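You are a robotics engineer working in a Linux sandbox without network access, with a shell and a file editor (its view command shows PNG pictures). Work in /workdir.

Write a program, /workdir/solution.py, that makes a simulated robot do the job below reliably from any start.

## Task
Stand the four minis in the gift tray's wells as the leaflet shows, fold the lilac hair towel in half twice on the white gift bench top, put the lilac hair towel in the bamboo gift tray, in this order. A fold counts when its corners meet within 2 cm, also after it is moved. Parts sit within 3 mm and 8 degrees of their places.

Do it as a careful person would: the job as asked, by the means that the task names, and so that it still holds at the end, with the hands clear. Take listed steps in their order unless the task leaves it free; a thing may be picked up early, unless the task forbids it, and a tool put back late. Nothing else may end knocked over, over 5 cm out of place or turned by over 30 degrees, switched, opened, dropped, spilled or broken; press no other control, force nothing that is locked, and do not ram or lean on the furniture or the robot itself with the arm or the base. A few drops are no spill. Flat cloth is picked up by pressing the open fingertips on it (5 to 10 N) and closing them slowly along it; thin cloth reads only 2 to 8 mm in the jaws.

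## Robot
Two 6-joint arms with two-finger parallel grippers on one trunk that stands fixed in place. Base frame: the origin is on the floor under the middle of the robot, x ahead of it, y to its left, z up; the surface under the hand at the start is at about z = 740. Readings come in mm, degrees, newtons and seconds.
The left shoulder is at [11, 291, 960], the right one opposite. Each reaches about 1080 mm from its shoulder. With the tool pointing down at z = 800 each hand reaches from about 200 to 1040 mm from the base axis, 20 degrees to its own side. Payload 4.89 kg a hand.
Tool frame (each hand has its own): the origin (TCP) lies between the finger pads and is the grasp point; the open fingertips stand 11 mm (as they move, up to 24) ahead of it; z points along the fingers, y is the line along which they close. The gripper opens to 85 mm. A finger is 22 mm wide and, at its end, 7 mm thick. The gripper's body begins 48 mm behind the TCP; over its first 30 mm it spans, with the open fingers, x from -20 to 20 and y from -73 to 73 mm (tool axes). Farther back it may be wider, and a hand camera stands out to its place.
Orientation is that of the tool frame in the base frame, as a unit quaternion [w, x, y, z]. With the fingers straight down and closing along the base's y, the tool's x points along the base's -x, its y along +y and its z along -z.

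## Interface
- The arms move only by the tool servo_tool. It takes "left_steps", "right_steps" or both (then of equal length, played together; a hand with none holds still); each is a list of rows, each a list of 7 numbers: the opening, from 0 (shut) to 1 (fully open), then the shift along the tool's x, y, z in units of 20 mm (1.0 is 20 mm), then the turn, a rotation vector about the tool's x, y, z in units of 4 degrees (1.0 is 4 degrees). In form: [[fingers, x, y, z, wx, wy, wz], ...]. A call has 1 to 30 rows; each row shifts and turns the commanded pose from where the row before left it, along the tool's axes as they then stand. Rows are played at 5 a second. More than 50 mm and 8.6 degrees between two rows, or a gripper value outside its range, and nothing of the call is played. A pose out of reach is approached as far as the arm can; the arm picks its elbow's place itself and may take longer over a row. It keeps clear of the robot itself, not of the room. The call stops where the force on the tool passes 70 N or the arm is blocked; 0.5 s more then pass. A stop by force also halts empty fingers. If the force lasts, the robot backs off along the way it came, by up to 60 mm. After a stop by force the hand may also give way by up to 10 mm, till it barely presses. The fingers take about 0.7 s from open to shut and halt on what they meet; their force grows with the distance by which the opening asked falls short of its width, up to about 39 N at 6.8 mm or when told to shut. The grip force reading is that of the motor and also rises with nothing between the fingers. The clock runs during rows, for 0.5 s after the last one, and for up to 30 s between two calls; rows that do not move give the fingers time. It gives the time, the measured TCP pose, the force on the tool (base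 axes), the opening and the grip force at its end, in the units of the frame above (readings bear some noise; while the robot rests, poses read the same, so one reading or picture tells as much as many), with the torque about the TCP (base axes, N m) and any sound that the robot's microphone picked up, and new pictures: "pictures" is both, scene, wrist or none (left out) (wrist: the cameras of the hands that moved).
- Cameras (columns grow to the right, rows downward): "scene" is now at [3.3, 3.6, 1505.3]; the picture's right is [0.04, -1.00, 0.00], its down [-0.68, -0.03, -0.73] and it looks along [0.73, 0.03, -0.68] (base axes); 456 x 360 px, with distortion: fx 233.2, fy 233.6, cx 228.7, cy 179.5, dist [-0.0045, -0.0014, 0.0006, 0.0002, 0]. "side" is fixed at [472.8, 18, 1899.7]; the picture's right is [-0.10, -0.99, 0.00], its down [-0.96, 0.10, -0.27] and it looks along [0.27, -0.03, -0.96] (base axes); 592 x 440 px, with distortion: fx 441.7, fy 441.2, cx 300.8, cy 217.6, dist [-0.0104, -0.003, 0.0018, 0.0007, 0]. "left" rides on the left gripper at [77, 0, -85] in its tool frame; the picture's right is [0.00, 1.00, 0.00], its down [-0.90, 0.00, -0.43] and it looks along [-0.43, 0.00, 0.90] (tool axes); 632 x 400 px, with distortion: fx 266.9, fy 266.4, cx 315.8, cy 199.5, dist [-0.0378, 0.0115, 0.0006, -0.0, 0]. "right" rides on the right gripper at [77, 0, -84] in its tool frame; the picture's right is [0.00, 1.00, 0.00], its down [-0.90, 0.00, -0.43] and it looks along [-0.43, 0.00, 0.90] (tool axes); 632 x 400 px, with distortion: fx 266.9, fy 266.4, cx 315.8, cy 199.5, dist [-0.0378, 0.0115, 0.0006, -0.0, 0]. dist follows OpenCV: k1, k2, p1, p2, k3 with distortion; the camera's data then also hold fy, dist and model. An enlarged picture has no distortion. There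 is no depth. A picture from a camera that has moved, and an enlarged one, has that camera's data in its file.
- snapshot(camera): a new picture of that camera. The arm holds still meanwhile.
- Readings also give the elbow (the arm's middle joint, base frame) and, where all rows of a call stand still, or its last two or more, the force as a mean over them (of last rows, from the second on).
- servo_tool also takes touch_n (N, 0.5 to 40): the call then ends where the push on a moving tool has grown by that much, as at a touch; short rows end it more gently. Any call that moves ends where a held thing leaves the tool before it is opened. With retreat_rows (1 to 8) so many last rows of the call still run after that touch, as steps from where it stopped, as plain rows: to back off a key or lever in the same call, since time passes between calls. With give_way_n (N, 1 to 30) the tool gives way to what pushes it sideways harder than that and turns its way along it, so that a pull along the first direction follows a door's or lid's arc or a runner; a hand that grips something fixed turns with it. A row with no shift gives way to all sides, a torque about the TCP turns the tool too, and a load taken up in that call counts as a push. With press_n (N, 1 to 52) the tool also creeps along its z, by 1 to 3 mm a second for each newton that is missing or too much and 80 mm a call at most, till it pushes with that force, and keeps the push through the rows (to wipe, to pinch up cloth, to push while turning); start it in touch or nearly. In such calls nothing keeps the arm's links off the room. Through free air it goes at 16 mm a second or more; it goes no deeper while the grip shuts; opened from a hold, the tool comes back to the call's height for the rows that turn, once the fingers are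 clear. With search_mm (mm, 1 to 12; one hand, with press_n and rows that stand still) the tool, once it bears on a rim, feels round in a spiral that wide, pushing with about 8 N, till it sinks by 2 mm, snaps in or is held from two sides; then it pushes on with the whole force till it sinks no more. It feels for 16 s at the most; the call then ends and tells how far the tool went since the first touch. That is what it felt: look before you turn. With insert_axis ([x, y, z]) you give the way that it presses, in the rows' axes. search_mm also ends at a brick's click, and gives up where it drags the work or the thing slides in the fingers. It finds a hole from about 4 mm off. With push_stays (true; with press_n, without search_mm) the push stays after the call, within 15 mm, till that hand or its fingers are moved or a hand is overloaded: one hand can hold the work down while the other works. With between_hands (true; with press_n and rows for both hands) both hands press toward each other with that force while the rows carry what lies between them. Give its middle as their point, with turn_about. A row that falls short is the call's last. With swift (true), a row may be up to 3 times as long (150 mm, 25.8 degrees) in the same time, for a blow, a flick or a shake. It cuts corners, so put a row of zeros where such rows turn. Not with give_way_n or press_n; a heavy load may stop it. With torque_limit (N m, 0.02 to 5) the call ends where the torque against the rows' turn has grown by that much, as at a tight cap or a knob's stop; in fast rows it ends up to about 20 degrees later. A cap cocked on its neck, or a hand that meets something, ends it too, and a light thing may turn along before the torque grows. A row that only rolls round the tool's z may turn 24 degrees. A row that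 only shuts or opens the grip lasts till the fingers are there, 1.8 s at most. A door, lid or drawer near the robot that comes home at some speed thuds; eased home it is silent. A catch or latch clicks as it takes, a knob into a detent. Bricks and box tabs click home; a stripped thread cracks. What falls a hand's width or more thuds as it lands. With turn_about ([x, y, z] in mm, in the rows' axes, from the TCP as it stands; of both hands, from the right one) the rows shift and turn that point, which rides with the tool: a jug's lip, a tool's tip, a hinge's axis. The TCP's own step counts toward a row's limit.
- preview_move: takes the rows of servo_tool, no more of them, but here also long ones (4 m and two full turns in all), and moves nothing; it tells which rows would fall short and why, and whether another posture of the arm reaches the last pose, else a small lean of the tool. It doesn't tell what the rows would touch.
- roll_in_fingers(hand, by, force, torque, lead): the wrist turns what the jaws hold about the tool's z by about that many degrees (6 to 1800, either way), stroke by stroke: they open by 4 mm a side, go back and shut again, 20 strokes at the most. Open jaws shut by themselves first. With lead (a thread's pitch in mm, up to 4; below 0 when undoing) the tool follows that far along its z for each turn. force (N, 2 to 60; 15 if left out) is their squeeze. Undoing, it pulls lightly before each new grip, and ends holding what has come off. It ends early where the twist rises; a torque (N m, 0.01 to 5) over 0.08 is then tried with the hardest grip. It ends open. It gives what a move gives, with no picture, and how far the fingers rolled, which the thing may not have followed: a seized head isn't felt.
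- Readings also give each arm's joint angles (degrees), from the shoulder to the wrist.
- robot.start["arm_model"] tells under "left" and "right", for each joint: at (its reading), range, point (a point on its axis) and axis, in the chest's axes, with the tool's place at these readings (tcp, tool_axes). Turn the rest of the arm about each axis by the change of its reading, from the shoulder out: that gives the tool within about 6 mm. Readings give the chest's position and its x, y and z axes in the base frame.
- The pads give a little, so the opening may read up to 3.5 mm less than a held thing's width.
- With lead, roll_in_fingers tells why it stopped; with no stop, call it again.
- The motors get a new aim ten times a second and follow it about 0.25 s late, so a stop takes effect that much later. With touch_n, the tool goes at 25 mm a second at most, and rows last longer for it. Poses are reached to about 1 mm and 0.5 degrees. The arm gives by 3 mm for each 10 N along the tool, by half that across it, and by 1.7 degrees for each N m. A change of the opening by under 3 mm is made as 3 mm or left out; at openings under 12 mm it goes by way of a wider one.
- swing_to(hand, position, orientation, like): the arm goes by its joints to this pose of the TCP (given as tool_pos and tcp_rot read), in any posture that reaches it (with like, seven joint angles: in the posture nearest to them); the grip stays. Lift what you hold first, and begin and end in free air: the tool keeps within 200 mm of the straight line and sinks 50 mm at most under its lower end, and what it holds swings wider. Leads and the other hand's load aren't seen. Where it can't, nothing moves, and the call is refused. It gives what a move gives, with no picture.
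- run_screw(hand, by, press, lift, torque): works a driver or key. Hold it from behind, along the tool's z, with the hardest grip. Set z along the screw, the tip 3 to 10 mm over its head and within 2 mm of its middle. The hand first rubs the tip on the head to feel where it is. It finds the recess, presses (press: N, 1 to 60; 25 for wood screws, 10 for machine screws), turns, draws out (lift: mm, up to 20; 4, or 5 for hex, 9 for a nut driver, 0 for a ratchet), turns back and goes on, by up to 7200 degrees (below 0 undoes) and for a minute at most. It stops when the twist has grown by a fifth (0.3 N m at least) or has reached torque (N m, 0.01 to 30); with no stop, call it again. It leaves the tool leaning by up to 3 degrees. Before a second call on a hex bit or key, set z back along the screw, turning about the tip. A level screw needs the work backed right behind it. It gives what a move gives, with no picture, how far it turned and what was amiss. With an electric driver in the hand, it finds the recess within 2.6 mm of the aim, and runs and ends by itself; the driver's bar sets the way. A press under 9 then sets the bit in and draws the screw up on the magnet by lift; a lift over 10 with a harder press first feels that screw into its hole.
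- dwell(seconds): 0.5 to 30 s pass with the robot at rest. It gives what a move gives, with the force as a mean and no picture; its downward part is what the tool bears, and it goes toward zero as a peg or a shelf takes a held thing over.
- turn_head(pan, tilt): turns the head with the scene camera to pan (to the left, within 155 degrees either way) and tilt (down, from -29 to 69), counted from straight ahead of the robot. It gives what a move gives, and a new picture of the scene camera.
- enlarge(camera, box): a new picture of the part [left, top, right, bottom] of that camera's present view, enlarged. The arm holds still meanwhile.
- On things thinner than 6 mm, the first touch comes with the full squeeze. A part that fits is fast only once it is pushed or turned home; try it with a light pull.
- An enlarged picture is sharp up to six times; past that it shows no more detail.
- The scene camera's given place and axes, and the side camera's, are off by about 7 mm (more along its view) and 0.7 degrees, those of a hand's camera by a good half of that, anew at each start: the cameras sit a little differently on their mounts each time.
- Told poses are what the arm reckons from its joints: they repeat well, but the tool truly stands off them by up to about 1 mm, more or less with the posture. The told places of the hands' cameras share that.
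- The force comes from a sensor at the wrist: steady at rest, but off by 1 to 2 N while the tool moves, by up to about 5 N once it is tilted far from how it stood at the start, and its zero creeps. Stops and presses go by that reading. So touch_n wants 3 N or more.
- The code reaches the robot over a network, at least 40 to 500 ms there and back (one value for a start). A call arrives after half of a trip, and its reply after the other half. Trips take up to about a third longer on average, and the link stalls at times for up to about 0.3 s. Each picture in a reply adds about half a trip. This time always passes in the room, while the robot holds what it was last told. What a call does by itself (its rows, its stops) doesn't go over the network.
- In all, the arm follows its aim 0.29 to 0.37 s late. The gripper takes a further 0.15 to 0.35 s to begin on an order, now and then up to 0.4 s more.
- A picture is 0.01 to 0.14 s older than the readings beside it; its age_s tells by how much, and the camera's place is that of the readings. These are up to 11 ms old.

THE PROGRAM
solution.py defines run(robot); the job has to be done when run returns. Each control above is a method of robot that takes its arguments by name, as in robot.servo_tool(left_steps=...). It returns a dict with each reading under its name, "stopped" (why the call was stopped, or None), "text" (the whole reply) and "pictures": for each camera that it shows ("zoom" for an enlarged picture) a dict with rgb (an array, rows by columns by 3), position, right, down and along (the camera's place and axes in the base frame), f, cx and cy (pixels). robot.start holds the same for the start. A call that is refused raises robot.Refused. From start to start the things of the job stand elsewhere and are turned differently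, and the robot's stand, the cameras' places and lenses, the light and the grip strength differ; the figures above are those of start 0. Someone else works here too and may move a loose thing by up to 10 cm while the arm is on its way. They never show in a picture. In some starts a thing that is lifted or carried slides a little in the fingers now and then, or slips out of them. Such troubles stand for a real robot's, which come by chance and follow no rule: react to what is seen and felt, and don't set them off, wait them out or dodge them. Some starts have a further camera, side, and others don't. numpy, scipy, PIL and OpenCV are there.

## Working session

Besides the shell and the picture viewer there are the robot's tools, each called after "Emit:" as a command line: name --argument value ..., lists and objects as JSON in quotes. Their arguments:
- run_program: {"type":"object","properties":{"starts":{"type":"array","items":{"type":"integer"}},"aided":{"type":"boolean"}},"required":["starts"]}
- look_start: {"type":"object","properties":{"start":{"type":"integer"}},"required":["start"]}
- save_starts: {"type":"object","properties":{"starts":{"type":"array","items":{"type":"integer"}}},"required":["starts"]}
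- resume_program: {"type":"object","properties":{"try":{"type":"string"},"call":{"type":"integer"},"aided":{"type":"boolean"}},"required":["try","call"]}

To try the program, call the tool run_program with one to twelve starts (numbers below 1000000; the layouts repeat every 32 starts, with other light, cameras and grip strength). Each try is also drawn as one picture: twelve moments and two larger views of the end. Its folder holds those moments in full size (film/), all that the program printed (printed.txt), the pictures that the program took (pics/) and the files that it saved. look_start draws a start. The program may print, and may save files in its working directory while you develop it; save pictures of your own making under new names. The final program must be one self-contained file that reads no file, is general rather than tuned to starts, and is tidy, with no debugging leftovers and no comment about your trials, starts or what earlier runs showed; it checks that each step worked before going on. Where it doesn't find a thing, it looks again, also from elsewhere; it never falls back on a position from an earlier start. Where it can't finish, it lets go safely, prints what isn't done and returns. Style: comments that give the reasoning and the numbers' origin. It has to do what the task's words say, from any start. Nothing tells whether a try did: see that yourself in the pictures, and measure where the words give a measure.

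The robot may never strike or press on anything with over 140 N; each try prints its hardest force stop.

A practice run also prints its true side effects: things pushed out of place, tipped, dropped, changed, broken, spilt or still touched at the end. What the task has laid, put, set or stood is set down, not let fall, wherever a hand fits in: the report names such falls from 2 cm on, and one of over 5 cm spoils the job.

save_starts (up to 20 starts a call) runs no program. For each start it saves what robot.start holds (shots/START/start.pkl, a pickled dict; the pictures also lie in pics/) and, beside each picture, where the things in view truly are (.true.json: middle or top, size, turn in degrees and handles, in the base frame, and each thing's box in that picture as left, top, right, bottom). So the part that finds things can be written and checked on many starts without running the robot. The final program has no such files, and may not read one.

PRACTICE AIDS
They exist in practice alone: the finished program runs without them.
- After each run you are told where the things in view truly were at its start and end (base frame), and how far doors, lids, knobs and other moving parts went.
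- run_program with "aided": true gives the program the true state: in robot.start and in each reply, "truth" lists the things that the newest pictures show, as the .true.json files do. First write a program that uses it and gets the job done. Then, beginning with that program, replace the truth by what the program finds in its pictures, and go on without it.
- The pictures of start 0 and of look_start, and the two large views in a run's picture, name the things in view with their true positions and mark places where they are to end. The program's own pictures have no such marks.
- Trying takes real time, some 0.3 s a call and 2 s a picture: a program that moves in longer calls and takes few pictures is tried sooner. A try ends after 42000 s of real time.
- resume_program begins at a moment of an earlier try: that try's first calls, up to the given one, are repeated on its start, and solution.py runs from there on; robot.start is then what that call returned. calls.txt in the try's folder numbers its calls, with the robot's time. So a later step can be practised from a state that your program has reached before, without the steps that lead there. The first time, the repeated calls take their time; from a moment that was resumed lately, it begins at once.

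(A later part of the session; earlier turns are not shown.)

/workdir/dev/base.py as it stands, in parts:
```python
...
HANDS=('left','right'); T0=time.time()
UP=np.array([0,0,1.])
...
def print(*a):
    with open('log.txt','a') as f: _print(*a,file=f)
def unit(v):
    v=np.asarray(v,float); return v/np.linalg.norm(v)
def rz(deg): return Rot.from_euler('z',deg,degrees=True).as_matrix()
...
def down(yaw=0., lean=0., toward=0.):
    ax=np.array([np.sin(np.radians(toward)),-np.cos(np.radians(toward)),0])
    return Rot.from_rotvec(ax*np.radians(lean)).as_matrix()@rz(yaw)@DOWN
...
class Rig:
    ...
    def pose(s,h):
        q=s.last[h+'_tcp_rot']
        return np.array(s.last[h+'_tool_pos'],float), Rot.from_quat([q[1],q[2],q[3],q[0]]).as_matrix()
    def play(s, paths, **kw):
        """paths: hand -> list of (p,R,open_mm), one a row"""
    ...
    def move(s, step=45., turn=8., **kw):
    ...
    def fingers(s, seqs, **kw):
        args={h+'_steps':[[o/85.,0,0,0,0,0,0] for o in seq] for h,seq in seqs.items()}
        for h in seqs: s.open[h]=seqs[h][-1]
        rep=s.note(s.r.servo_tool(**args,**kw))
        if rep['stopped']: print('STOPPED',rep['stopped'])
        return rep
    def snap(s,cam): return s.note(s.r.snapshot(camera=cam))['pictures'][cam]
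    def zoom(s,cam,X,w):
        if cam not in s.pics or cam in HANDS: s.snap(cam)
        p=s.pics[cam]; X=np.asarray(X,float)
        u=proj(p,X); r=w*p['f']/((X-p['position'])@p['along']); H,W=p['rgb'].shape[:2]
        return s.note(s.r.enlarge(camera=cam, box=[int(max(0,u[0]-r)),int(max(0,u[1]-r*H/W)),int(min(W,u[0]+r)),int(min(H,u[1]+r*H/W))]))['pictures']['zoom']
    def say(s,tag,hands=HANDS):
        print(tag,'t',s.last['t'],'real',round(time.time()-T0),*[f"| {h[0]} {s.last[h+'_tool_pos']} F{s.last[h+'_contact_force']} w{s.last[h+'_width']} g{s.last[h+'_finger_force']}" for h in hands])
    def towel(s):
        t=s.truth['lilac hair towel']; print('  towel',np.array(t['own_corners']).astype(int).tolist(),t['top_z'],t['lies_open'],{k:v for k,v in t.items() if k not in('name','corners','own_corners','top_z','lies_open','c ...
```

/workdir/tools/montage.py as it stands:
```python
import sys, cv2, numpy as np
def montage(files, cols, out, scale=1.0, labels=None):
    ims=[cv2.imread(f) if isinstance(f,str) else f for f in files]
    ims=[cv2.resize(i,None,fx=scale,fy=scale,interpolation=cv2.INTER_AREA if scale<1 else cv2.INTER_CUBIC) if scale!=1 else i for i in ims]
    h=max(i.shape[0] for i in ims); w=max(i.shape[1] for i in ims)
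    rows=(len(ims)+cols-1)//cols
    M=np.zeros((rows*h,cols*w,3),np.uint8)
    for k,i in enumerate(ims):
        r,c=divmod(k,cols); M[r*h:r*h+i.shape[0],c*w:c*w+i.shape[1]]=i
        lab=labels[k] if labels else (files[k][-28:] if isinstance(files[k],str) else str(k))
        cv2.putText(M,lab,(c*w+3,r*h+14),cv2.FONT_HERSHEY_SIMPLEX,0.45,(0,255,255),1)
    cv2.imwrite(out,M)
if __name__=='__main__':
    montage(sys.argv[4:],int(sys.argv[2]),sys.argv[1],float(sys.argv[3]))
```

```bash
cd /workdir; for s in 0 3 5 19 4 7; do echo == $s; grep -vE "^(low|over|dragged)" runs/005_start$s/log.txt | sed 's/ {}//' | tail -n +3; done
```

```text
== 0
pinched t 9.1 real 52 | l [812.0, 493.8, 767.6] F[-2.3, 0.6, 7.7] w4.7 g10.2 | r [674.6, 118.9, 768.4] F[-2.1, 1.3, 7.5] w4.0 g38.6
  towel [[532, 50, 762], [802, 55, 743], [789, 493, 743], [523, 485, 750]] 774.0 0.95
  towel [[729, 54, 771], [801, 55, 743], [788, 494, 743], [707, 488, 763]] 784.0 0.52
  towel [[788, 58, 755], [801, 55, 743], [788, 494, 743], [783, 486, 751]] 759.0 0.52
ERR1 [-13.   3.  -5.  -8.]
variant 45 3 0 65
pressed t 29.4 real 169 | l [721.0, 462.9, 767.3] F[-1.2, -0.3, 6.9] w44.6 g0.5
pinched t 32.5 real 205 | l [722.3, 440.7, 770.9] F[0.0, 2.0, 6.8] w7.9 g29.4
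mid t 34.6 real 226 | l [723.4, 362.3, 884.4] F[0.2, -0.2, -0.5] w7.9 g28.3
  towel [[789, 62, 755], [802, 60, 743], [780, 399, 854], [770, 395, 863]] 878.0 0.4
  towel [[789, 63, 755], [802, 60, 743], [784, 166, 778], [774, 162, 786]] 801.0 0.27
  towel [[790, 63, 751], [802, 60, 743], [798, 66, 764], [786, 52, 754]] 781.0 0.27
ERR2 [[-12.0, 3.0], [0.0, 0.0], [-4.0, 6.0], [-16.0, -8.0]]
variant 60 3 0 65
pressed t 50.9 real 314 | r [737.0, 83.2, 774.3] F[-0.4, 0.0, 1.7] w60.1 g0.8
pinched t 54.6 real 359 | r [737.3, 112.8, 777.9] F[0.8, -2.1, 7.9] w10.4 g37.1
lifted t 58.1 real 391 | r [733.3, 151.6, 982.8] F[-0.8, 0.4, -0.7] w10.4 g36.1
  towel [[782, 137, 952], [640, 117, 769], [788, 173, 1005], [775, 130, 951]] 1005.0 0.1
== 3
pinched t 9.3 real 57 | l [738.2, 344.7, 767.7] F[-1.0, -1.0, 7.0] w3.8 g31.7 | r [800.5, -49.3, 767.7] F[-2.0, 1.8, 7.8] w3.8 g31.9
  towel [[534, -51, 762], [789, -57, 743], [788, 382, 743], [525, 375, 750]] 775.0 0.92
  towel [[718, -52, 773], [788, -57, 743], [788, 382, 743], [709, 374, 761]] 786.0 0.51
  towel [[708, -52, 763], [788, -57, 743], [788, 382, 743], [699, 378, 758]] 773.0 0.51
ERR1 [-80.   5. -89.  -4.]
variant 45 -10 5 65
pressed t 26.6 real 162 | l [678.3, 368.4, 765.1] F[-0.8, 1.4, 4.5] w45.1 g0.1
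pinched t 30.2 real 205 | l [678.7, 346.2, 768.5] F[0.0, 3.2, 6.8] w9.9 g30.4
mid t 32.3 real 226 | l [679.3, 261.3, 883.2] F[-0.9, 0.2, -0.4] w9.3 g28.0
  towel [[709, -51, 762], [789, -55, 743], [738, 325, 834], [722, 210, 878]] 887.0 0.39
  towel [[718, -54, 764], [789, -55, 743], [782, 37, 771], [719, -41, 781]] 807.0 0.25
  towel [[719, -56, 755], [789, -55, 743], [776, 40, 774], [726, -49, 767]] 786.0 0.26
ERR2 [[-70.0, -1.0], [0.0, 0.0], [-13.0, 95.0], [-63.0, 6.0]]
variant 60 -12 8 65
pressed t 46.5 real 308 | r [724.3, -39.2, 781.2] F[-1.1, 0.6, 1.6] w60.2 g0.3
pinched t 50.1 real 343 | r [725.4, -8.8, 778.0] F[-0.5, -1.6, 8.0] w8.3 g16.8
lifted t 53.2 real 370 | r [724.3, 32.0, 1004.9] F[-1.3, 1.3, -0.6] w8.0 g15.1
  towel [[715, 31, 998], [893, 3, 774], [838, 47, 854], [722, 31, 1005]] 1008.0 0.14
== 5
pinched t 8.5 real 51 | l [784.2, 360.2, 768.4] F[-2.1, -1.0, 8.0] w6.4 g4.2 | r [701.6, -31.1, 767.1] F[-1.9, 0.6, 6.3] w6.4 g9.0
  towel [[533, -77, 762], [802, -71, 743], [789, 368, 743], [525, 352, 749]] 775.0 0.97
  towel [[730, -71, 773], [801, -70, 743], [787, 369, 743], [709, 357, 761]] 786.0 0.52
  towel [[724, -72, 757], [801, -70, 743], [787, 369, 743], [700, 360, 763]] 771.0 0.52
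ERR1 [-77.   0. -87.  -6.]
variant 60 3 0 65
pressed t 25.9 real 160 | l [679.1, 329.3, 766.1] F[-0.6, 0.1, 2.9] w60.3 g0.6
pinched t 29.5 real 202 | l [679.9, 299.8, 770.4] F[0.2, 2.2, 6.6] w11.2 g24.0
mid t 31.5 real 225 | l [684.3, 229.1, 884.0] F[-0.4, 0.5, -0.4] w10.8 g23.8
  towel [[722, -70, 757], [800, -68, 743], [762, 254, 799], [721, 252, 886]] 886.0 0.38
  towel [[726, -71, 762], [800, -68, 743], [782, 61, 760], [732, 26, 819]] 819.0 0.26
  towel [[726, -72, 760], [800, -68, 743], [781, 60, 761], [732, 21, 820]] 820.0 0.26
ERR2 [[-74.0, -2.0], [0.0, 0.0], [-15.0, 129.0], [-65.0, 91.0]]
variant 80 3 0 65
pressed t 45.9 real 317 | r [734.5, -29.1, 783.7] F[-0.3, 0.1, 3.4] w80.8 g1.1
pinched t 50.2 real 367 | r [734.1, 8.9, 787.7] F[-1.0, -2.7, 9.2] w7.6 g7.3
lifted t 53.4 real 395 | r [732.2, 50.9, 1013.5] F[0.4, 0.3, -0.2] w3.2 g23.4
  towel [[721, -55, 770], [797, -57, 743], [872, 67, 747], [729, 58, 974]] 995.0 0.26
== 19
pinched t 9.2 real 60 | l [720.0, 383.5, 768.8] F[-1.4, -0.3, 6.7] w4.5 g34.9 | r [750.5, -13.7, 767.1] F[-1.5, -0.5, 7.1] w4.5 g34.4
  towel [[533, -26, 761], [802, -21, 743], [788, 418, 743], [527, 402, 749]] 774.0 0.96
  towel [[730, -22, 774], [801, -21, 743], [786, 418, 743], [710, 406, 761]] 786.0 0.52
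  towel [[727, -24, 759], [801, -21, 743], [786, 418, 743], [697, 409, 761]] 771.0 0.52
ERR1 [-74.  -1. -89.  -6.]
variant 60 -10 4 50
pressed t 28.4 real 173 | l [692.4, 393.5, 765.8] F[0.0, -0.1, 2.2] w60.3 g0.7
pinched t 32.0 real 210 | l [694.0, 364.4, 773.3] F[0.6, 2.0, 8.5] w9.9 g32.9
mid t 34.1 real 234 | l [697.4, 286.9, 887.5] F[0.0, 0.1, -0.2] w9.6 g30.6
  towel [[724, -22, 758], [801, -19, 743], [754, 344, 858], [697, 290, 894]] 896.0 0.39
  towel [[739, -22, 769], [801, -19, 743], [794, 85, 766], [717, 53, 816]] 816.0 0.27
  towel [[742, -23, 756], [801, -19, 743], [797, 5, 752], [731, -25, 758]] 784.0 0.27
ERR2 [[-59.0, -2.0], [0.0, 0.0], [-3.0, 24.0], [-70.0, -4.0]]
variant 80 -12 6 50
pressed t 49.9 real 326 | r [750.3, 3.2, 774.8] F[1.1, 0.4, 1.3] w80.1 g0.4
pinched t 55.0 real 393 | r [749.9, 42.6, 779.4] F[0.4, -2.4, 8.1] w14.4 g33.3
lifted t 58.5 real 434 | r [748.1, 84.7, 1005.3] F[0.7, 1.2, -1.2] w13.5 g29.5
  towel [[739, 80, 987], [798, 101, 785], [807, 75, 993], [729, 78, 997]] 1026.0 0.09
== 4
pinched t 8.2 real 48 | l [776.1, 493.1, 769.1] F[-2.0, -1.7, 7.6] w5.9 g4.9 | r [734.0, 96.0, 768.9] F[-2.4, 0.4, 7.7] w6.5 g7.6
  towel [[532, 66, 757], [803, 72, 743], [788, 511, 743], [525, 490, 748]] 771.0 0.96
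  towel [[731, 73, 769], [803, 72, 743], [789, 511, 743], [710, 496, 758]] 783.0 0.52
  towel [[721, 73, 758], [802, 72, 743], [789, 511, 743], [700, 505, 761]] 772.0 0.52
ERR1 [-81.   4. -89.  -3.]
variant 45 3 0 35
pressed t 24.5 real 151 | l [710.6, 481.1, 772.0] F[-1.1, 0.2, 5.2] w44.8 g0.4
pinched t 27.4 real 179 | l [711.5, 459.5, 773.6] F[-0.5, 2.2, 6.6] w7.6 g33.4
mid t 29.2 real 200 | l [714.7, 381.0, 886.4] F[-0.1, -0.1, -0.3] w7.6 g33.0
  towel [[720, 76, 757], [802, 75, 743], [780, 509, 757], [703, 384, 860]] 876.0 0.45
  towel [[720, 77, 765], [802, 75, 743], [691, 332, 750], [713, 150, 778]] 795.0 0.3
  towel [[719, 76, 760], [802, 75, 743], [691, 332, 749], [708, 97, 786]] 811.0 0.3
ERR2 [[-83.0, 4.0], [0.0, 0.0], [-102.0, 261.0], [-93.0, 25.0]]
variant 45 -12 10 50
pressed t 42.7 real 292 | r [751.0, 82.7, 772.4] F[-1.0, 0.5, 1.2] w45.6 g0.1
pinched t 45.6 real 325 | r [751.6, 105.3, 771.8] F[0.0, -2.1, 7.9] w7.6 g11.9
lifted t 48.6 real 355 | r [749.2, 144.7, 997.5] F[-1.1, 0.2, -0.6] w6.5 g7.0
  towel [[724, 147, 992], [741, 245, 809], [690, 295, 743], [674, 254, 748]] 992.0 0.17
== 7
pinched t 8.6 real 49 | l [740.3, 489.1, 768.1] F[-2.5, -0.4, 7.4] w5.2 g7.5 | r [672.1, 96.7, 768.1] F[-2.2, 1.3, 7.6] w6.8 g9.7
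  towel [[533, 58, 756], [806, 62, 743], [788, 500, 743], [526, 489, 751]] 777.0 0.96
  towel [[733, 64, 769], [804, 62, 743], [787, 500, 743], [710, 495, 761]] 786.0 0.52
  towel [[725, 61, 764], [804, 62, 743], [786, 500, 743], [700, 494, 760]] 773.0 0.52
ERR1 [-79.   2. -86.  -2.]
variant 60 -10 0 65
pressed t 25.7 real 140 | l [677.9, 474.0, 768.9] F[0.2, -0.6, 1.1] w60.0 g0.1
pinched t 29.3 real 173 | l [679.9, 445.7, 769.7] F[-0.1, 2.1, 6.7] w8.0 g11.5
mid t 31.3 real 194 | l [682.8, 367.0, 883.7] F[0.0, 0.0, 0.2] w7.5 g10.3
  towel [[788, 69, 758], [803, 66, 743], [699, 416, 786], [737, 405, 883]] 883.0 0.4
  towel [[789, 69, 757], [803, 66, 743], [751, 206, 765], [769, 194, 771]] 803.0 0.26
  towel [[789, 69, 757], [803, 66, 743], [757, 203, 765], [772, 188, 776]] 790.0 0.26
ERR2 [[-14.0, 4.0], [0.0, 0.0], [-40.0, 139.0], [-26.0, 123.0]]
variant 60 -12 15 65
pressed t 45.2 real 276 | r [736.3, 79.1, 773.8] F[-0.1, -1.2, 0.8] w60.0 g0.0
pinched t 48.8 real 311 | r [735.8, 110.9, 769.9] F[0.4, -2.5, 7.9] w10.0 g26.0
lifted t 52.0 real 343 | r [734.3, 151.5, 995.6] F[0.0, -0.8, 0.0] w8.5 g21.3
  towel [[784, 139, 985], [791, 131, 968], [781, 252, 757], [780, 211, 749]] 996.0 0.19
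```

```bash
cd /workdir && python3 tools/montage.py scratch/m.png 4 0.9 $(ls runs/005_start0/pics/*zoom.png runs/005_start19/pics/*zoom.png runs/005_start7/pics/*zoom.png)
```

```text
(no output)
```

View /workdir/scratch/m.png

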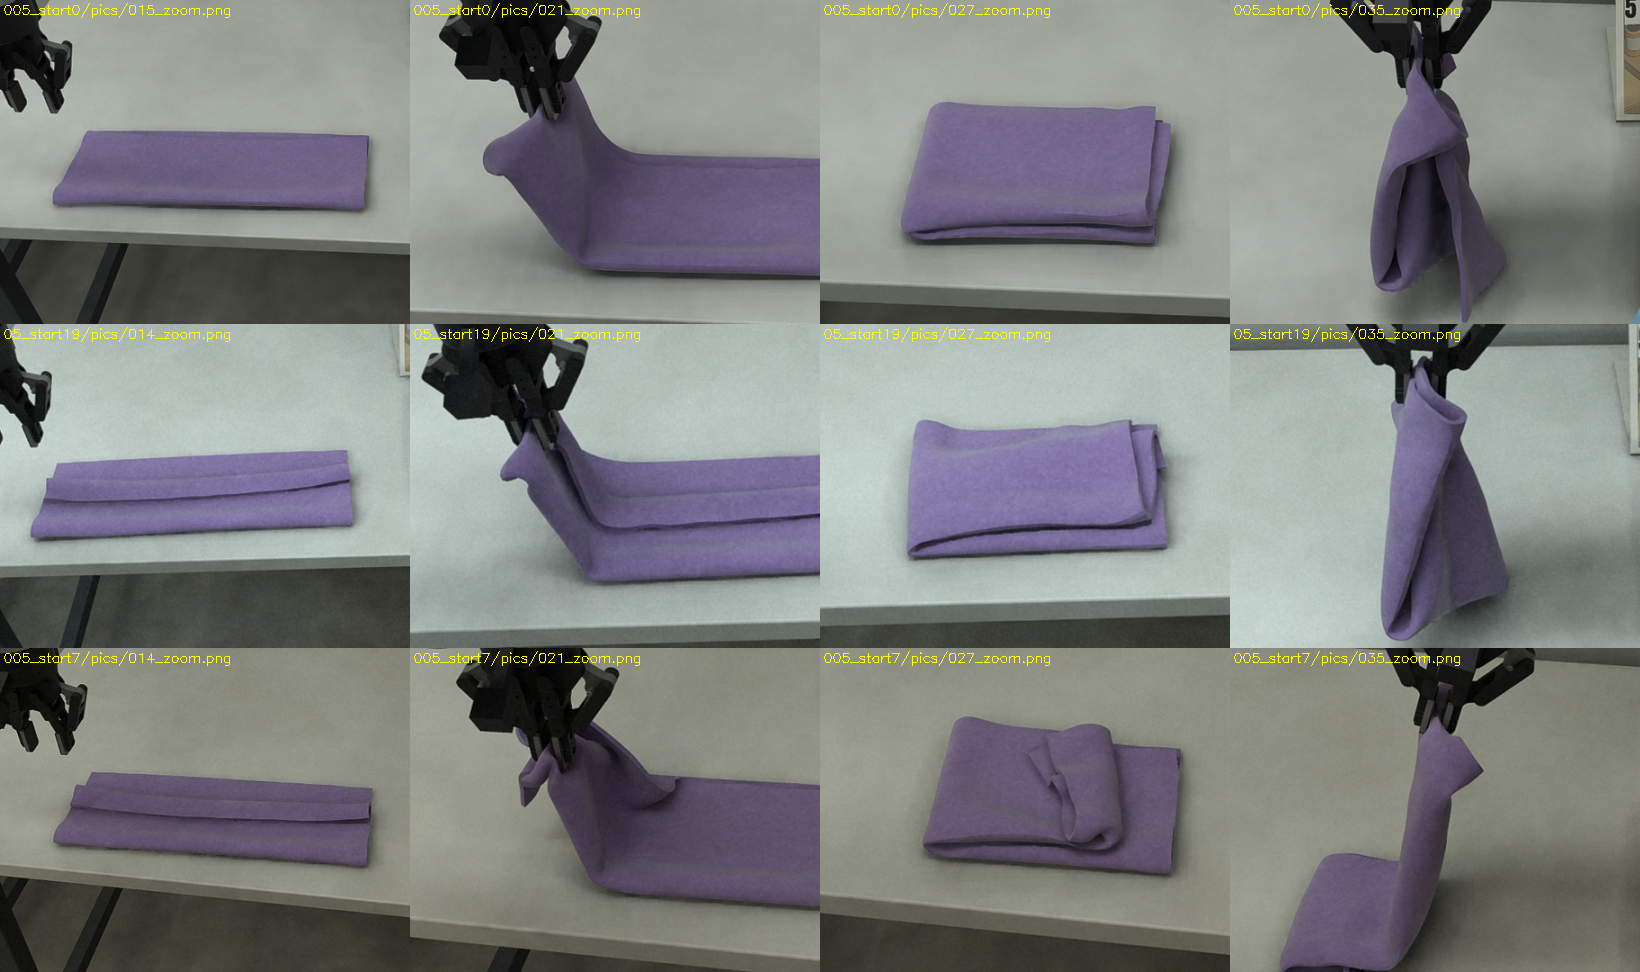

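```bash
cd /workdir && cat >> dev/base.py <<'EOF'
def ang(v): return np.degrees(np.arctan2(v[1],v[0]))
def stretch(h,p,R):
    sg=1 if h=='left' else -1; z=R[:,2]; d=np.asarray(p)-242*z-[60,420*sg,960]
    a=np.arctan2(d[1],d[0])+sg*np.arcsin(min(1,134/np.hypot(*d[:2]))); f=np.array([np.cos(a),np.sin(a),0])
    w=d-100*unit(np.cross(z,np.cross(UP,f))); return np.hypot(w@f,w[2])
def leaned(h,p,yaw,toward=None,lim=800):
    if toward is None: toward=ang(np.asarray(p)-[60,420*(1 if h=='left' else -1),0])
    for l in range(0,66):
        R=down(yaw,l,toward)
        if stretch(h,np.asarray(p)-24*R[:,2],R)<lim: break
    return R
def tip(g,h): p,R=g.pose(h); return p+24*R[:,2]
def at(p,R,*o): return (np.asarray(p,float)-24*R[:,2],R,*o)
def pinch(g, spots, W, outer, z, press=7, follow=1.0):
    P={h:(e+d*(outer+W/2))*[1,1,0]+[0,0,z] - R[:,2]*22 for h,(e,d,R) in spots.items()}
    g.move(**{h:[(P[h]+[0,0,130],spots[h][2],W),(P[h],)] for h in spots})
    g.fingers({h:[W]*6 for h in spots},press_n=press)
    n=int(W/5)
    g.play({h:[(g.pose(h)[0]+spots[h][1]*follow*W/2*min(i,n)/n,g.pose(h)[1],W*(1-min(i,n)/n)) for i in range(1,n+3)] for h in spots},press_n=press); g.say('pinched',spots)
EOF
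cat > dev/e4.py <<'EOF'
X=np.array([1.,0,0]); Y=np.array([0,1.,0])
def fold1(g,W,over,zrel,back):
    C=g.towel(); nr,fr,fl,nl=C
    u=unit((fr-nr+fl-nl)*[1,1,0]); v=np.cross(UP,u); y0=ang(u)+90
    pinch(g,{'left':(nl-v*18,u,down(y0)),'right':(nr+v*18,u,down(y0))},W,3,749)
    E=g.truth['white gift bench top_top']['top'][0]-300
    Y0=max(g.truth['bamboo gift tray']['centre'][1]+370,200)
    span=np.linalg.norm(tip(g,'left')-tip(g,'right')); m0=(tip(g,'left')+tip(g,'right'))/2
    def pair(way):
        out={}
        for h,sg in zip(HANDS,(1,-1)):
            out[h]=[]
            for m,yaw in way:
                p=m+rz(yaw)@X*sg*span/2
                out[h].append(at(p,leaned(h,p,yaw,0 if h=='left' else None)))
        return out
    xm=E-over+220; hang=295-W-3
    m1=np.array([m0[0]+30,m0[1],740+hang+25]); m2=np.array([xm,Y0+75,740+hang+20])
    way=[(m0+(m1-m0)*s,y0) for s in (0.05,.15,.3,.45,.6,.75,.9,1)]+[(m1+(m2-m1)*s,y0*(1-s)) for s in np.linspace(0,1,16)[1:]]
    g.move(**pair(way)); g.say('turned'); g.zoom('scene',m2-[0,0,130],350); g.towel()
    way=[(np.array([xm,Y0+dy,740+z]),0) for dy,z in [(55,hang+10),(30,hang-5),(5,hang-20),(-20,hang-38),(-45,hang-56),(-70,hang-75),(-95,hang-95),(-120,hang-115),(-140,hang-135),(-130,hang-150)]]
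    g.move(**pair(way),pictures='wrist'); g.say('laid'); g.zoom('scene',[xm,Y0-70,760],300); C=g.towel()
    mid=(C[1]+C[2])/2; a=unit((C[2]-C[1])*[1,1,0]); b=np.cross(UP,a)
    S=way[-1][0]; T=(mid-b*back)*[1,1,0]+[0,0,zrel]
    way=[(S+(T-S)*[np.sin(t),np.sin(t),1-np.cos(t)],ang(a)*np.sin(t)) for t in np.linspace(0,np.pi/2,9)[1:]]
    g.move(**pair(way),pictures='wrist'); g.say('over'); g.towel()
    g.fingers({h:[15,30,45] for h in HANDS})
    g.move(left=[(g.pose('left')[0]+[-20,0,80],),([600,450,950],down(0))],right=[(g.pose('right')[0]+[0,0,80],),([500,-250,950],down(0))])
    g.zoom('scene',[xm-60,Y0-70,740],280); C=g.towel()
    print('ERR1',np.round([(C[0]-C[1])@a,(C[0]-C[1])@b,(C[3]-C[2])@a,(C[3]-C[2])@b]))
    return E,a,b
def edge_grasp(g,h,E,y,z,yaw,pitch=25,W=65):
    R=down(yaw,90-pitch,0); p=np.array([E-3,y,z])
    g.move(**{h:[at(p-X*70+UP*100,R,W),at(p-X*60,R)]},pictures='wrist')
    g.move(**{h:at(p,R)},step=20,pictures='wrist')
    g.fingers({h:[45,30,15,0,0]},pictures='wrist'); g.say('grasped',[h])
def run(robot):
    g=Rig(robot)
    var={841:0,880:1,842:2,859:3,845:4,810:5}[int(g.truth['lilac hair towel']['centre'][0])]
    W,over,zrel,back=[(40,32,756,38),(40,32,762,38),(40,38,756,38),(34,32,756,32),(34,38,762,32),(40,28,752,38)][var]
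    print('variant',W,over,zrel,back)
    E,a,b=fold1(g,W,over,zrel,back); C=g.towel()
    h='left'; yaw=-90
    edge_grasp(g,h,E,(C[0,1]+C[1,1])/2-65,747,yaw); C=g.towel()
    p=tip(g,h); bite=np.linalg.norm(((C[0]+C[1])/2-p)[[0,2]]); side=(C[0,1]+C[1,1])/2-p[1]; print('bite',bite,side)
    free=220+over-bite
    q=np.array([E-free*0.64,p[1]-a[1]/a[0]*150,745+free*0.72])
    g.move(left=[at(p+[-50,0,40],down(yaw,55,0)),at(q,down(yaw,25,0))],step=25); g.say('pulled',[h])
    g.zoom('scene',[E+50,p[1],780],280); C=g.towel()
    far=(C[2]+C[3])/2; T=np.array([far[0]-bite-5,far[1]-side,768])
    way=[at(q+(T-q)*s+UP*95*np.sin(np.pi*s)**1.0,down(yaw,25-40*s,0)) for s in np.linspace(0,1,18)[1:]]
    g.move(left=way,pictures='wrist'); g.say('over',[h]); g.towel()
    g.fingers({h:[15,30,45]})
    g.move(left=[(g.pose(h)[0]+[30,0,15],),(g.pose(h)[0]+[20,0,90],down(yaw)),([600,450,950],down(-45))])
    g.zoom('scene',[E+80,p[1],750],200); C=g.towel()
    print('ERR2',np.round(C-C[2]).tolist())
    h='right'; yaw=90
    edge_grasp(g,h,E,p[1]-5,752,yaw); C=g.towel(); p=tip(g,h)
    L=C[:,0].mean()-p[0]; print('L',L)
    g.move(right=[at(p+[10,0,60],down(yaw,50,0)),at(p+[80,0,L+30],down(yaw,15,0))],step=25); g.say('lifted',[h])
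    g.zoom('scene',tip(g,h)-[0,0,100],200); g.towel()
    tr=g.truth['bamboo gift tray_top']; c=np.array(tr['top']); ta=(tr['yaw']+90+45)%180-45; d=rz(ta)@X
    def P(s,z,lean): return at(c+d*s+UP*z,down(yaw+ta,lean,ta))
    g.move(right=[at(p+[60,-40,L+100],down(yaw,15,0)),P(110,L+100,25),P(140,L+15,25)],step=30); g.say('above',[h])
    g.zoom('scene',tip(g,h)-[0,0,100],200); g.towel()
    e=110-L
    g.move(right=[P(100,L-5,25),P(60,L-35,25),P(10,L-80,30),P(e+35,65,38),P(e,25,42),P(e-8,18,42)],step=15,pictures='wrist'); g.say('laid',[h])
    g.zoom('scene',c,200); g.towel()
    g.fingers({h:[25,35]})
    g.move(right=[P(e-25,40,42),P(e-60,80,42),P(e-150,200,30)],step=15); g.say('out',[h])
    g.move(right=([550,-450,950],))
    g.zoom('scene',c,200); C=g.towel()
    print('ERR3',np.round(C-C[2]).tolist())
EOF
cat dev/base.py dev/e4.py > solution.py
```

```text
(no output)
```

Emit:
run_program --starts '[0,2,14,16]' --aided true

```text
start 0: the program ran to its end; ended at 89 s after 33 calls; force stops 0; side effects: none; picture: runs/006_start0/film.png
truly, at the start (base frame, mm): bamboo gift tray middle [812.0, -181.0, 756.0], turned -92.0 degrees; green mini shampoo bottle middle [849.0, -475.0, 784.0], turned -121.0 degrees; orange mini conditioner bottle middle [667.0, -407.0, 784.0], turned -168.0 degrees; brown mini hair oil bottle middle [861.0, -395.0, 774.0], turned 31.0 degrees; pink mini hair mask jar middle [740.0, -463.0, 763.0], turned -19.0 degrees; lilac hair towel middle [841.0, 268.0, 743.0], its own corners [[627.0, 117.0, 743.0], [899.0, 12.0, 743.0], [1058.0, 420.0, 743.0], [779.0, 526.0, 745.0]], 99% lying open; white gift bench top top [910.0, 50.0, 740.0], turned -90.0 degrees; bamboo gift tray top [813.0, -149.0, 746.0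], turned -92.0 degrees
truly, at the end (base frame, mm): bamboo gift tray middle [798.0, -179.0, 756.0], turned -91.0 degrees; green mini shampoo bottle middle [849.0, -475.0, 784.0], turned -121.0 degrees; orange mini conditioner bottle middle [667.0, -407.0, 784.0], turned -168.0 degrees; brown mini hair oil bottle middle [861.0, -395.0, 774.0], turned 31.0 degrees; pink mini hair mask jar middle [740.0, -463.0, 763.0], turned -19.0 degrees; lilac hair towel middle [805.0, -148.0, 759.0], its own corners [[914.0, -113.0, 771.0], [905.0, -72.0, 757.0], [908.0, -68.0, 749.0], [864.0, -98.0, 768.0]], 28% lying open; white gift bench top top [910.0, 50.0, 740.0], turned -90.0 degrees; bamboo gift tray top [798.0, -147.0, 746.0], turned -91.0 degrees

start 2: the program crashed; ended at 90 s after 32 calls; force stops 0; side effects: none; picture: runs/006_start2/film.png
truly, at the start (base frame, mm): bamboo gift tray middle [880.0, -323.0, 756.0], turned -179.0 degrees; green mini shampoo bottle middle [825.0, -618.0, 784.0], turned 72.0 degrees; orange mini conditioner bottle middle [753.0, -571.0, 784.0], turned -126.0 degrees; brown mini hair oil bottle middle [934.0, -572.0, 774.0], turned 178.0 degrees; pink mini hair mask jar middle [859.0, -541.0, 763.0], turned 100.0 degrees; lilac hair towel middle [880.0, 70.0, 743.0], its own corners [[698.0, -118.0, 743.0], [985.0, -171.0, 743.0], [1065.0, 260.0, 743.0], [771.0, 312.0, 745.0]], 99% lying open; white gift bench top top [960.0, -100.0, 740.0], turned -90.0 degrees; bamboo gift tray top [912.0, -323.0, 746.0], turned -179.0 degrees
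truly, at the end (base frame, mm): bamboo gift tray middle [880.0, -323.0, 756.0], turned -179.0 degrees; green mini shampoo bottle middle [825.0, -618.0, 784.0], turned 72.0 degrees; orange mini conditioner bottle middle [753.0, -571.0, 784.0], turned -126.0 degrees; brown mini hair oil bottle middle [934.0, -572.0, 774.0], turned 178.0 degrees; pink mini hair mask jar middle [859.0, -541.0, 763.0], turned 100.0 degrees; lilac hair towel middle [892.0, -161.0, 772.0], its own corners [[837.0, -186.0, 743.0], [829.0, -169.0, 746.0], [818.0, -236.0, 749.0], [857.0, -222.0, 749.0]], 18% lying open; white gift bench top top [960.0, -100.0, 740.0], turned -90.0 degrees; bamboo gift tray top [912.0, -323.0, 746.0], turned -179.0 degrees; gift set leaflet middle [1134.0, -350.0, 873.0], turned -91.0 degrees
Traceback (most recent call last):
  File "solution.py", line 165, in run
    g.move(right=[P(e-25,40,42),P(e-60,80,42),P(e-150,200,30)],step=15); g.say('out',[h])
    ~~~~~~^^^^^^^^^^^^^^^^^^^^^^^^^^^^^^^^^^^^^^^^^^^^^^^^^^^^^^^^^^^^^
  File "solution.py", line 60, in move
    return s.play(paths,**kw)
           ~~~~~~^^^^^^^^^^^^
  File "solution.py", line 42, in play
    rep=s.note(s.r.servo_tool(**args,**kw))
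               ~~~~~~~~~~~~~~^^^^^^^^^^^^^
Refused: row 1 steps farther than a row can; nothing moved

start 14: the program ran to its end; ended at 83 s after 33 calls; force stops 0; side effects: none; picture: runs/006_start14/film.png
truly, at the start (base frame, mm): bamboo gift tray middle [788.0, -114.0, 756.0], turned -89.0 degrees; green mini shampoo bottle middle [852.0, -365.0, 784.0], turned 55.0 degrees; orange mini conditioner bottle middle [786.0, -411.0, 784.0], turned -116.0 degrees; brown mini hair oil bottle middle [741.0, -324.0, 774.0], turned 116.0 degrees; pink mini hair mask jar middle [673.0, -324.0, 763.0], turned -108.0 degrees; lilac hair towel middle [842.0, 342.0, 743.0], its own corners [[661.0, 153.0, 743.0], [948.0, 101.0, 743.0], [1027.0, 532.0, 743.0], [732.0, 583.0, 745.0]], 99% lying open; white gift bench top top [910.0, 100.0, 740.0], turned -90.0 degrees; bamboo gift tray top [787.0, -82.0, 746.0], turned -89.0 degrees
truly, at the end (base frame, mm): bamboo gift tray middle [788.0, -114.0, 756.0], turned -89.0 degrees; green mini shampoo bottle middle [852.0, -365.0, 784.0], turned 55.0 degrees; orange mini conditioner bottle middle [786.0, -411.0, 784.0], turned -116.0 degrees; brown mini hair oil bottle middle [741.0, -324.0, 774.0], turned 116.0 degrees; pink mini hair mask jar middle [673.0, -324.0, 763.0], turned -108.0 degrees; lilac hair towel middle [817.0, -73.0, 764.0], its own corners [[921.0, -17.0, 778.0], [911.0, 23.0, 777.0], [908.0, -5.0, 749.0], [873.0, -25.0, 760.0]], 27% lying open; white gift bench top top [910.0, 100.0, 740.0], turned -90.0 degrees; bamboo gift tray top [787.0, -82.0, 746.0], turned -89.0 degrees

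start 16: the program ran to its end; ended at 87 s after 33 calls; force stops 0; side effects: none; picture: runs/006_start16/film.png
truly, at the start (base frame, mm): bamboo gift tray middle [809.0, -225.0, 756.0], turned 90.0 degrees; green mini shampoo bottle middle [828.0, -513.0, 784.0], turned -34.0 degrees; orange mini conditioner bottle middle [693.0, -501.0, 784.0], turned 90.0 degrees; brown mini hair oil bottle middle [957.0, -425.0, 774.0], turned 5.0 degrees; pink mini hair mask jar middle [814.0, -429.0, 763.0], turned 78.0 degrees; lilac hair towel middle [859.0, 237.0, 743.0], its own corners [[689.0, 38.0, 743.0], [978.0, 3.0, 743.0], [1033.0, 438.0, 743.0], [736.0, 472.0, 745.0]], 99% lying open; white gift bench top top [960.0, 0.0, 740.0], turned -90.0 degrees; bamboo gift tray top [809.0, -257.0, 746.0], turned 90.0 degrees
truly, at the end (base frame, mm): bamboo gift tray middle [809.0, -225.0, 756.0], turned 90.0 degrees; green mini shampoo bottle middle [828.0, -513.0, 784.0], turned -34.0 degrees; orange mini conditioner bottle middle [693.0, -501.0, 784.0], turned 90.0 degrees; brown mini hair oil bottle middle [957.0, -425.0, 774.0], turned 5.0 degrees; pink mini hair mask jar middle [814.0, -429.0, 763.0], turned 78.0 degrees; lilac hair towel middle [810.0, -262.0, 760.0], its own corners [[919.0, -205.0, 757.0], [907.0, -199.0, 767.0], [869.0, -190.0, 749.0], [909.0, -199.0, 752.0]], 25% lying open; white gift bench top top [960.0, 0.0, 740.0], turned -90.0 degrees; bamboo gift tray top [809.0, -257.0, 746.0], turned 90.0 degrees
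```

```bash
cd /workdir; cat runs/006_start0/log.txt | sed 's/ {}//'; for s in 2 14 16; do echo == $s; grep -E "^(ERR|STOP|var|bite|L |grasped)" runs/006_start$s/log.txt; done;  python3 tools/montage.py scratch/m.png 5 0.8 $(ls runs/006_start0/pics/*zoom.png runs/006_start2/pics/*zoom.png)
```

```text
variant 40 32 756 38
  towel [[627, 117, 743], [899, 12, 743], [1058, 420, 743], [779, 526, 745]] 752.0 0.99
pinched t 8.9 real 56 | l [812.3, 493.6, 767.3] F[-2.1, 0.9, 7.7] w5.0 g8.9 | r [673.9, 118.6, 768.3] F[-2.1, 1.3, 7.4] w4.0 g39.1
turned t 14.5 real 115 | l [989.3, 276.2, 1031.9] F[-1.6, -0.9, -0.4] w4.7 g7.9 | r [597.0, 272.8, 1031.7] F[0.7, 0.1, -0.2] w4.0 g39.0
  towel [[582, 277, 1004], [600, 233, 743], [1028, 280, 759], [1017, 293, 1006]] 1025.0 0.16
laid t 17.8 real 153 | l [986.3, 70.2, 863.6] F[-1.2, -1.4, 0.3] w4.7 g8.0 | r [598.4, 70.3, 865.2] F[0.9, 0.1, 0.2] w4.0 g38.2
  towel [[582, 73, 839], [600, 229, 743], [1026, 253, 743], [1016, 88, 840]] 858.0 0.68
over t 21.0 real 185 | l [1008.5, 214.7, 779.7] F[-1.4, -0.8, 0.0] w4.7 g7.5 | r [616.0, 192.2, 779.2] F[0.8, -0.3, -0.1] w4.0 g38.8
  towel [[599, 193, 753], [591, 258, 743], [1030, 263, 743], [1033, 233, 751]] 771.0 0.54
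  towel [[600, 218, 750], [591, 257, 743], [1030, 263, 743], [1029, 244, 749]] 758.0 0.54
ERR1 [  7. -39.  -2. -19.]
  towel [[600, 218, 750], [591, 257, 743], [1030, 263, 743], [1029, 244, 749]] 758.0 0.54
grasped t 37.8 real 248 | l [581.1, 172.1, 756.0] F[-12.5, -2.5, -0.9] w5.0 g23.2
  towel [[596, 219, 750], [586, 256, 743], [1026, 265, 743], [1024, 246, 750]] 758.0 0.55
bite 11.767936805593868 65.3467164832879
pulled t 40.8 real 274 | l [448.3, 164.7, 939.4] F[-0.3, -1.2, -0.6] w4.3 g38.5
  towel [[449, 210, 921], [411, 196, 885], [784, 257, 743], [783, 238, 751]] 928.0 0.43
over t 45.6 real 325 | l [772.7, 183.6, 791.0] F[-0.2, 0.9, 0.4] w4.3 g38.9
  towel [[775, 230, 769], [770, 266, 764], [785, 257, 743], [784, 240, 752]] 783.0 0.28
  towel [[781, 231, 757], [772, 265, 751], [785, 257, 743], [784, 240, 751]] 775.0 0.28
ERR2 [[-4.0, -26.0, 14.0], [-13.0, 8.0, 8.0], [0.0, 0.0, 0.0], [-1.0, -17.0, 8.0]]
grasped t 65.7 real 456 | r [584.8, 167.5, 761.6] F[2.9, -2.4, 0.2] w9.7 g39.2
  towel [[781, 232, 757], [769, 267, 750], [785, 257, 743], [784, 240, 751]] 777.0 0.27
L 173.2632619778492
lifted t 68.7 real 494 | r [679.5, 167.7, 978.5] F[0.2, -0.8, -1.5] w8.6 g36.3
  towel [[696, 218, 770], [700, 252, 787], [653, 238, 755], [679, 226, 761]] 987.0 0.09
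above t 74.1 real 557 | r [944.0, -151.6, 955.3] F[0.9, -0.9, -1.0] w8.6 g36.5
  towel [[960, -108, 747], [967, -65, 767], [919, -85, 749], [940, -97, 777]] 963.0 0.09
laid t 79.8 real 637 | r [727.5, -145.0, 780.9] F[3.6, -2.0, -0.1] w8.6 g36.4
  towel [[928, -118, 770], [919, -76, 756], [924, -72, 749], [878, -102, 767]] 790.0 0.27
out t 86.6 real 690 | r [583.8, -142.8, 958.7] F[2.2, -1.0, -1.6] w34.9 g0.0
  towel [[914, -113, 771], [905, -72, 757], [908, -68, 749], [864, -98, 768]] 790.0 0.28
ERR3 [[6.0, -45.0, 22.0], [-3.0, -4.0, 8.0], [0.0, 0.0, 0.0], [-44.0, -30.0, 19.0]]
== 2
variant 40 32 762 38
ERR1 [  4.  -3.  -7. -19.]
grasped t 47.9 real 316 | l [630.7, 197.8, 753.3] F[-13.6, -0.2, -3.3] w6.0 g19.0
bite 12.67279779607341 64.27552787088331
ERR2 [[0.0, -13.0, 37.0], [-14.0, -12.0, 41.0], [0.0, 0.0, 0.0], [-8.0, -20.0, 5.0]]
grasped t 74.4 real 505 | r [635.1, 192.7, 763.3] F[-0.1, 0.8, 0.5] w12.0 g42.0
L 169.3791551457757
== 14
variant 40 38 756 38
ERR1 [ -4.  11.  -4. -30.]
grasped t 36.6 real 241 | l [580.9, 226.4, 752.9] F[-14.3, -1.5, -6.7] w6.8 g13.4
bite 10.943493847575716 63.549405962496905
ERR2 [[-2.0, -26.0, 13.0], [-101.0, -114.0, 21.0], [0.0, 0.0, 0.0], [1.0, -30.0, 6.0]]
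grasped t 59.9 real 406 | r [585.4, 222.1, 761.7] F[-2.1, -2.3, 3.0] w12.9 g20.2
L 137.33688305669477
ERR3 [[13.0, -12.0, 29.0], [3.0, 28.0, 28.0], [0.0, 0.0, 0.0], [-35.0, -20.0, 11.0]]
== 16
variant 34 32 756 32
ERR1 [  4.  -3.  -8. -10.]
grasped t 37.6 real 264 | l [630.8, 196.7, 753.4] F[-14.1, -2.5, -6.3] w7.2 g12.3
bite 10.692066623926483 65.74940596249692
ERR2 [[-2.0, -6.0, 12.0], [-5.0, -6.0, 18.0], [0.0, 0.0, 0.0], [-4.0, -7.0, 6.0]]
grasped t 62.3 real 433 | r [635.1, 192.4, 762.1] F[-1.9, 3.7, -1.0] w10.1 g21.0
L 178.3792377707622
ERR3 [[50.0, -15.0, 8.0], [38.0, -9.0, 18.0], [0.0, 0.0, 0.0], [40.0, -9.0, 3.0]]
```

View /workdir/scratch/m.png

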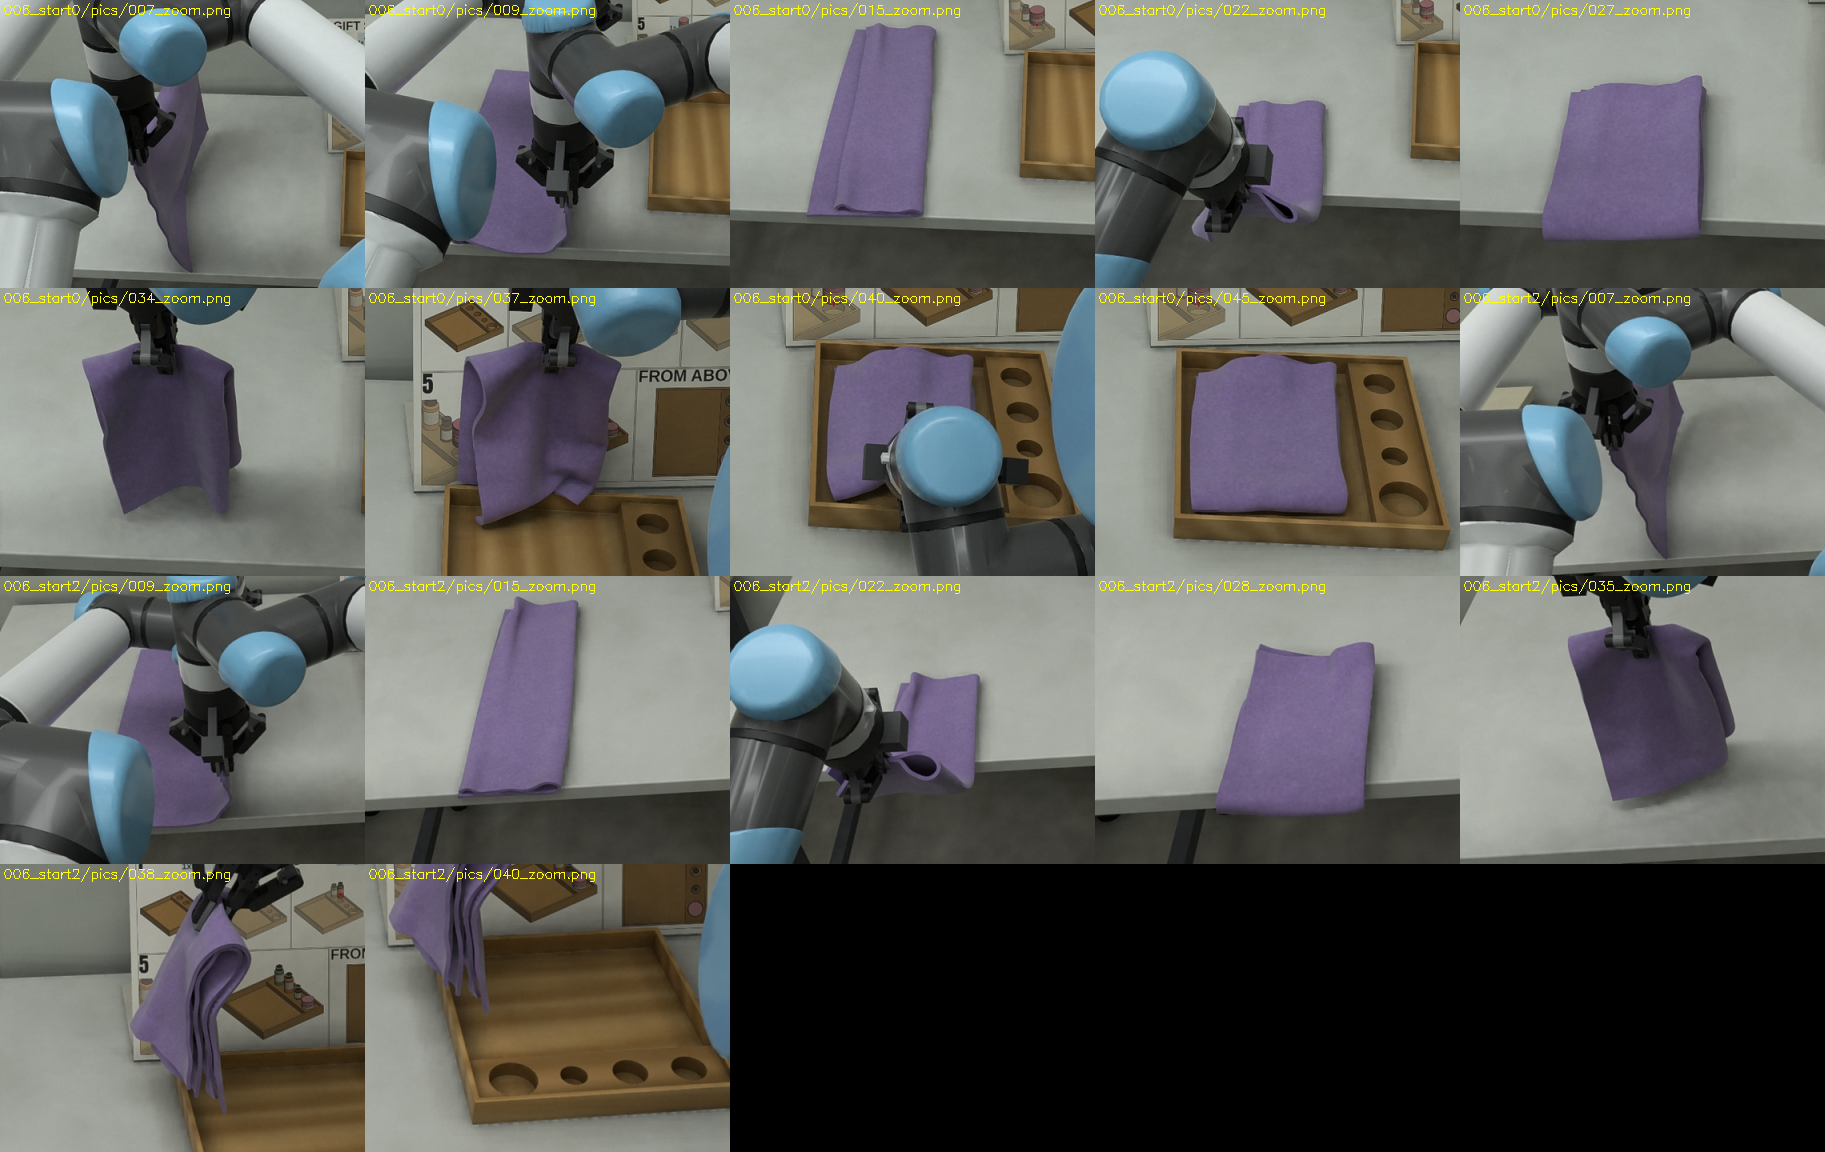

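```bash
cd /workdir && cat runs/006_start16/calls.txt | tr '\n' ';'; cat > dev/e5.py <<'EOF'
X=np.array([1.,0,0]); Y=np.array([0,1.,0])
def rel(C,yaw): return np.round((C-C[2])@rz(yaw)).astype(int).tolist()
def run(robot):
    g=Rig(robot); g.snap('scene'); C=g.towel(); print(rel(C,0))
    h='left'; c=np.array([C[2,0]-100,C[2,1]-68,790])
    g.move(left=[(c+UP*100,down(90),85),(c-UP*10,)])
    g.fingers({h:[85]*12},press_n=6); g.say('pressed',[h])
    p=g.pose(h)[0]
    for k in range(2):
        g.move(left=(g.pose(h)[0]+X*30,),step=8,press_n=6); g.say('slid',[h]); print(g.last.get('left_mean force'))
    g.zoom('scene',c+[40,0,-30],200); C=g.towel(); print(rel(C,0))
    for yaw in (30,-30,-90):
        g.move(left=(g.pose(h)[0],down(yaw)),turn=6,press_n=6); g.say('turned',[h]); print(g.last['left_ft_torque'])
        g.zoom('scene',c+[40,0,-30],200); C=g.towel(); print(rel(C,yaw-90))
    g.move(left=(g.pose(h)[0]-X*80,),step=8,press_n=6); g.say('slid',[h])
    g.move(left=[(g.pose(h)[0]+UP*80,),([650,450,950],)])
    g.zoom('scene',c+[0,0,-30],200); C=g.towel(); print(rel(C,180))
EOF
cat dev/base.py dev/e5.py > solution.py
```

```text
1 3.8 s servo_tool;2 6.0 s servo_tool;3 8.5 s servo_tool;4 14.2 s servo_tool;5 14.5 s enlarge;6 17.8 s servo_tool;7 18.4 s enlarge;8 21.1 s servo_tool;9 23.6 s servo_tool;10 27.6 s servo_tool;11 27.9 s enlarge;12 32.4 s servo_tool;13 34.3 s servo_tool;14 37.6 s servo_tool;15 40.7 s servo_tool;16 41.0 s enlarge;17 45.6 s servo_tool;18 48.1 s servo_tool;19 51.7 s servo_tool;20 52.0 s enlarge;21 56.5 s servo_tool;22 58.4 s servo_tool;23 62.3 s servo_tool;24 65.6 s servo_tool;25 65.9 s enlarge;26 71.6 s servo_tool;27 71.8 s enlarge;28 77.3 s servo_tool;29 77.7 s enlarge;30 79.8 s servo_tool;31 84.2 s servo_tool;32 86.1 s servo_tool;33 86.4 s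 enlarge;
```

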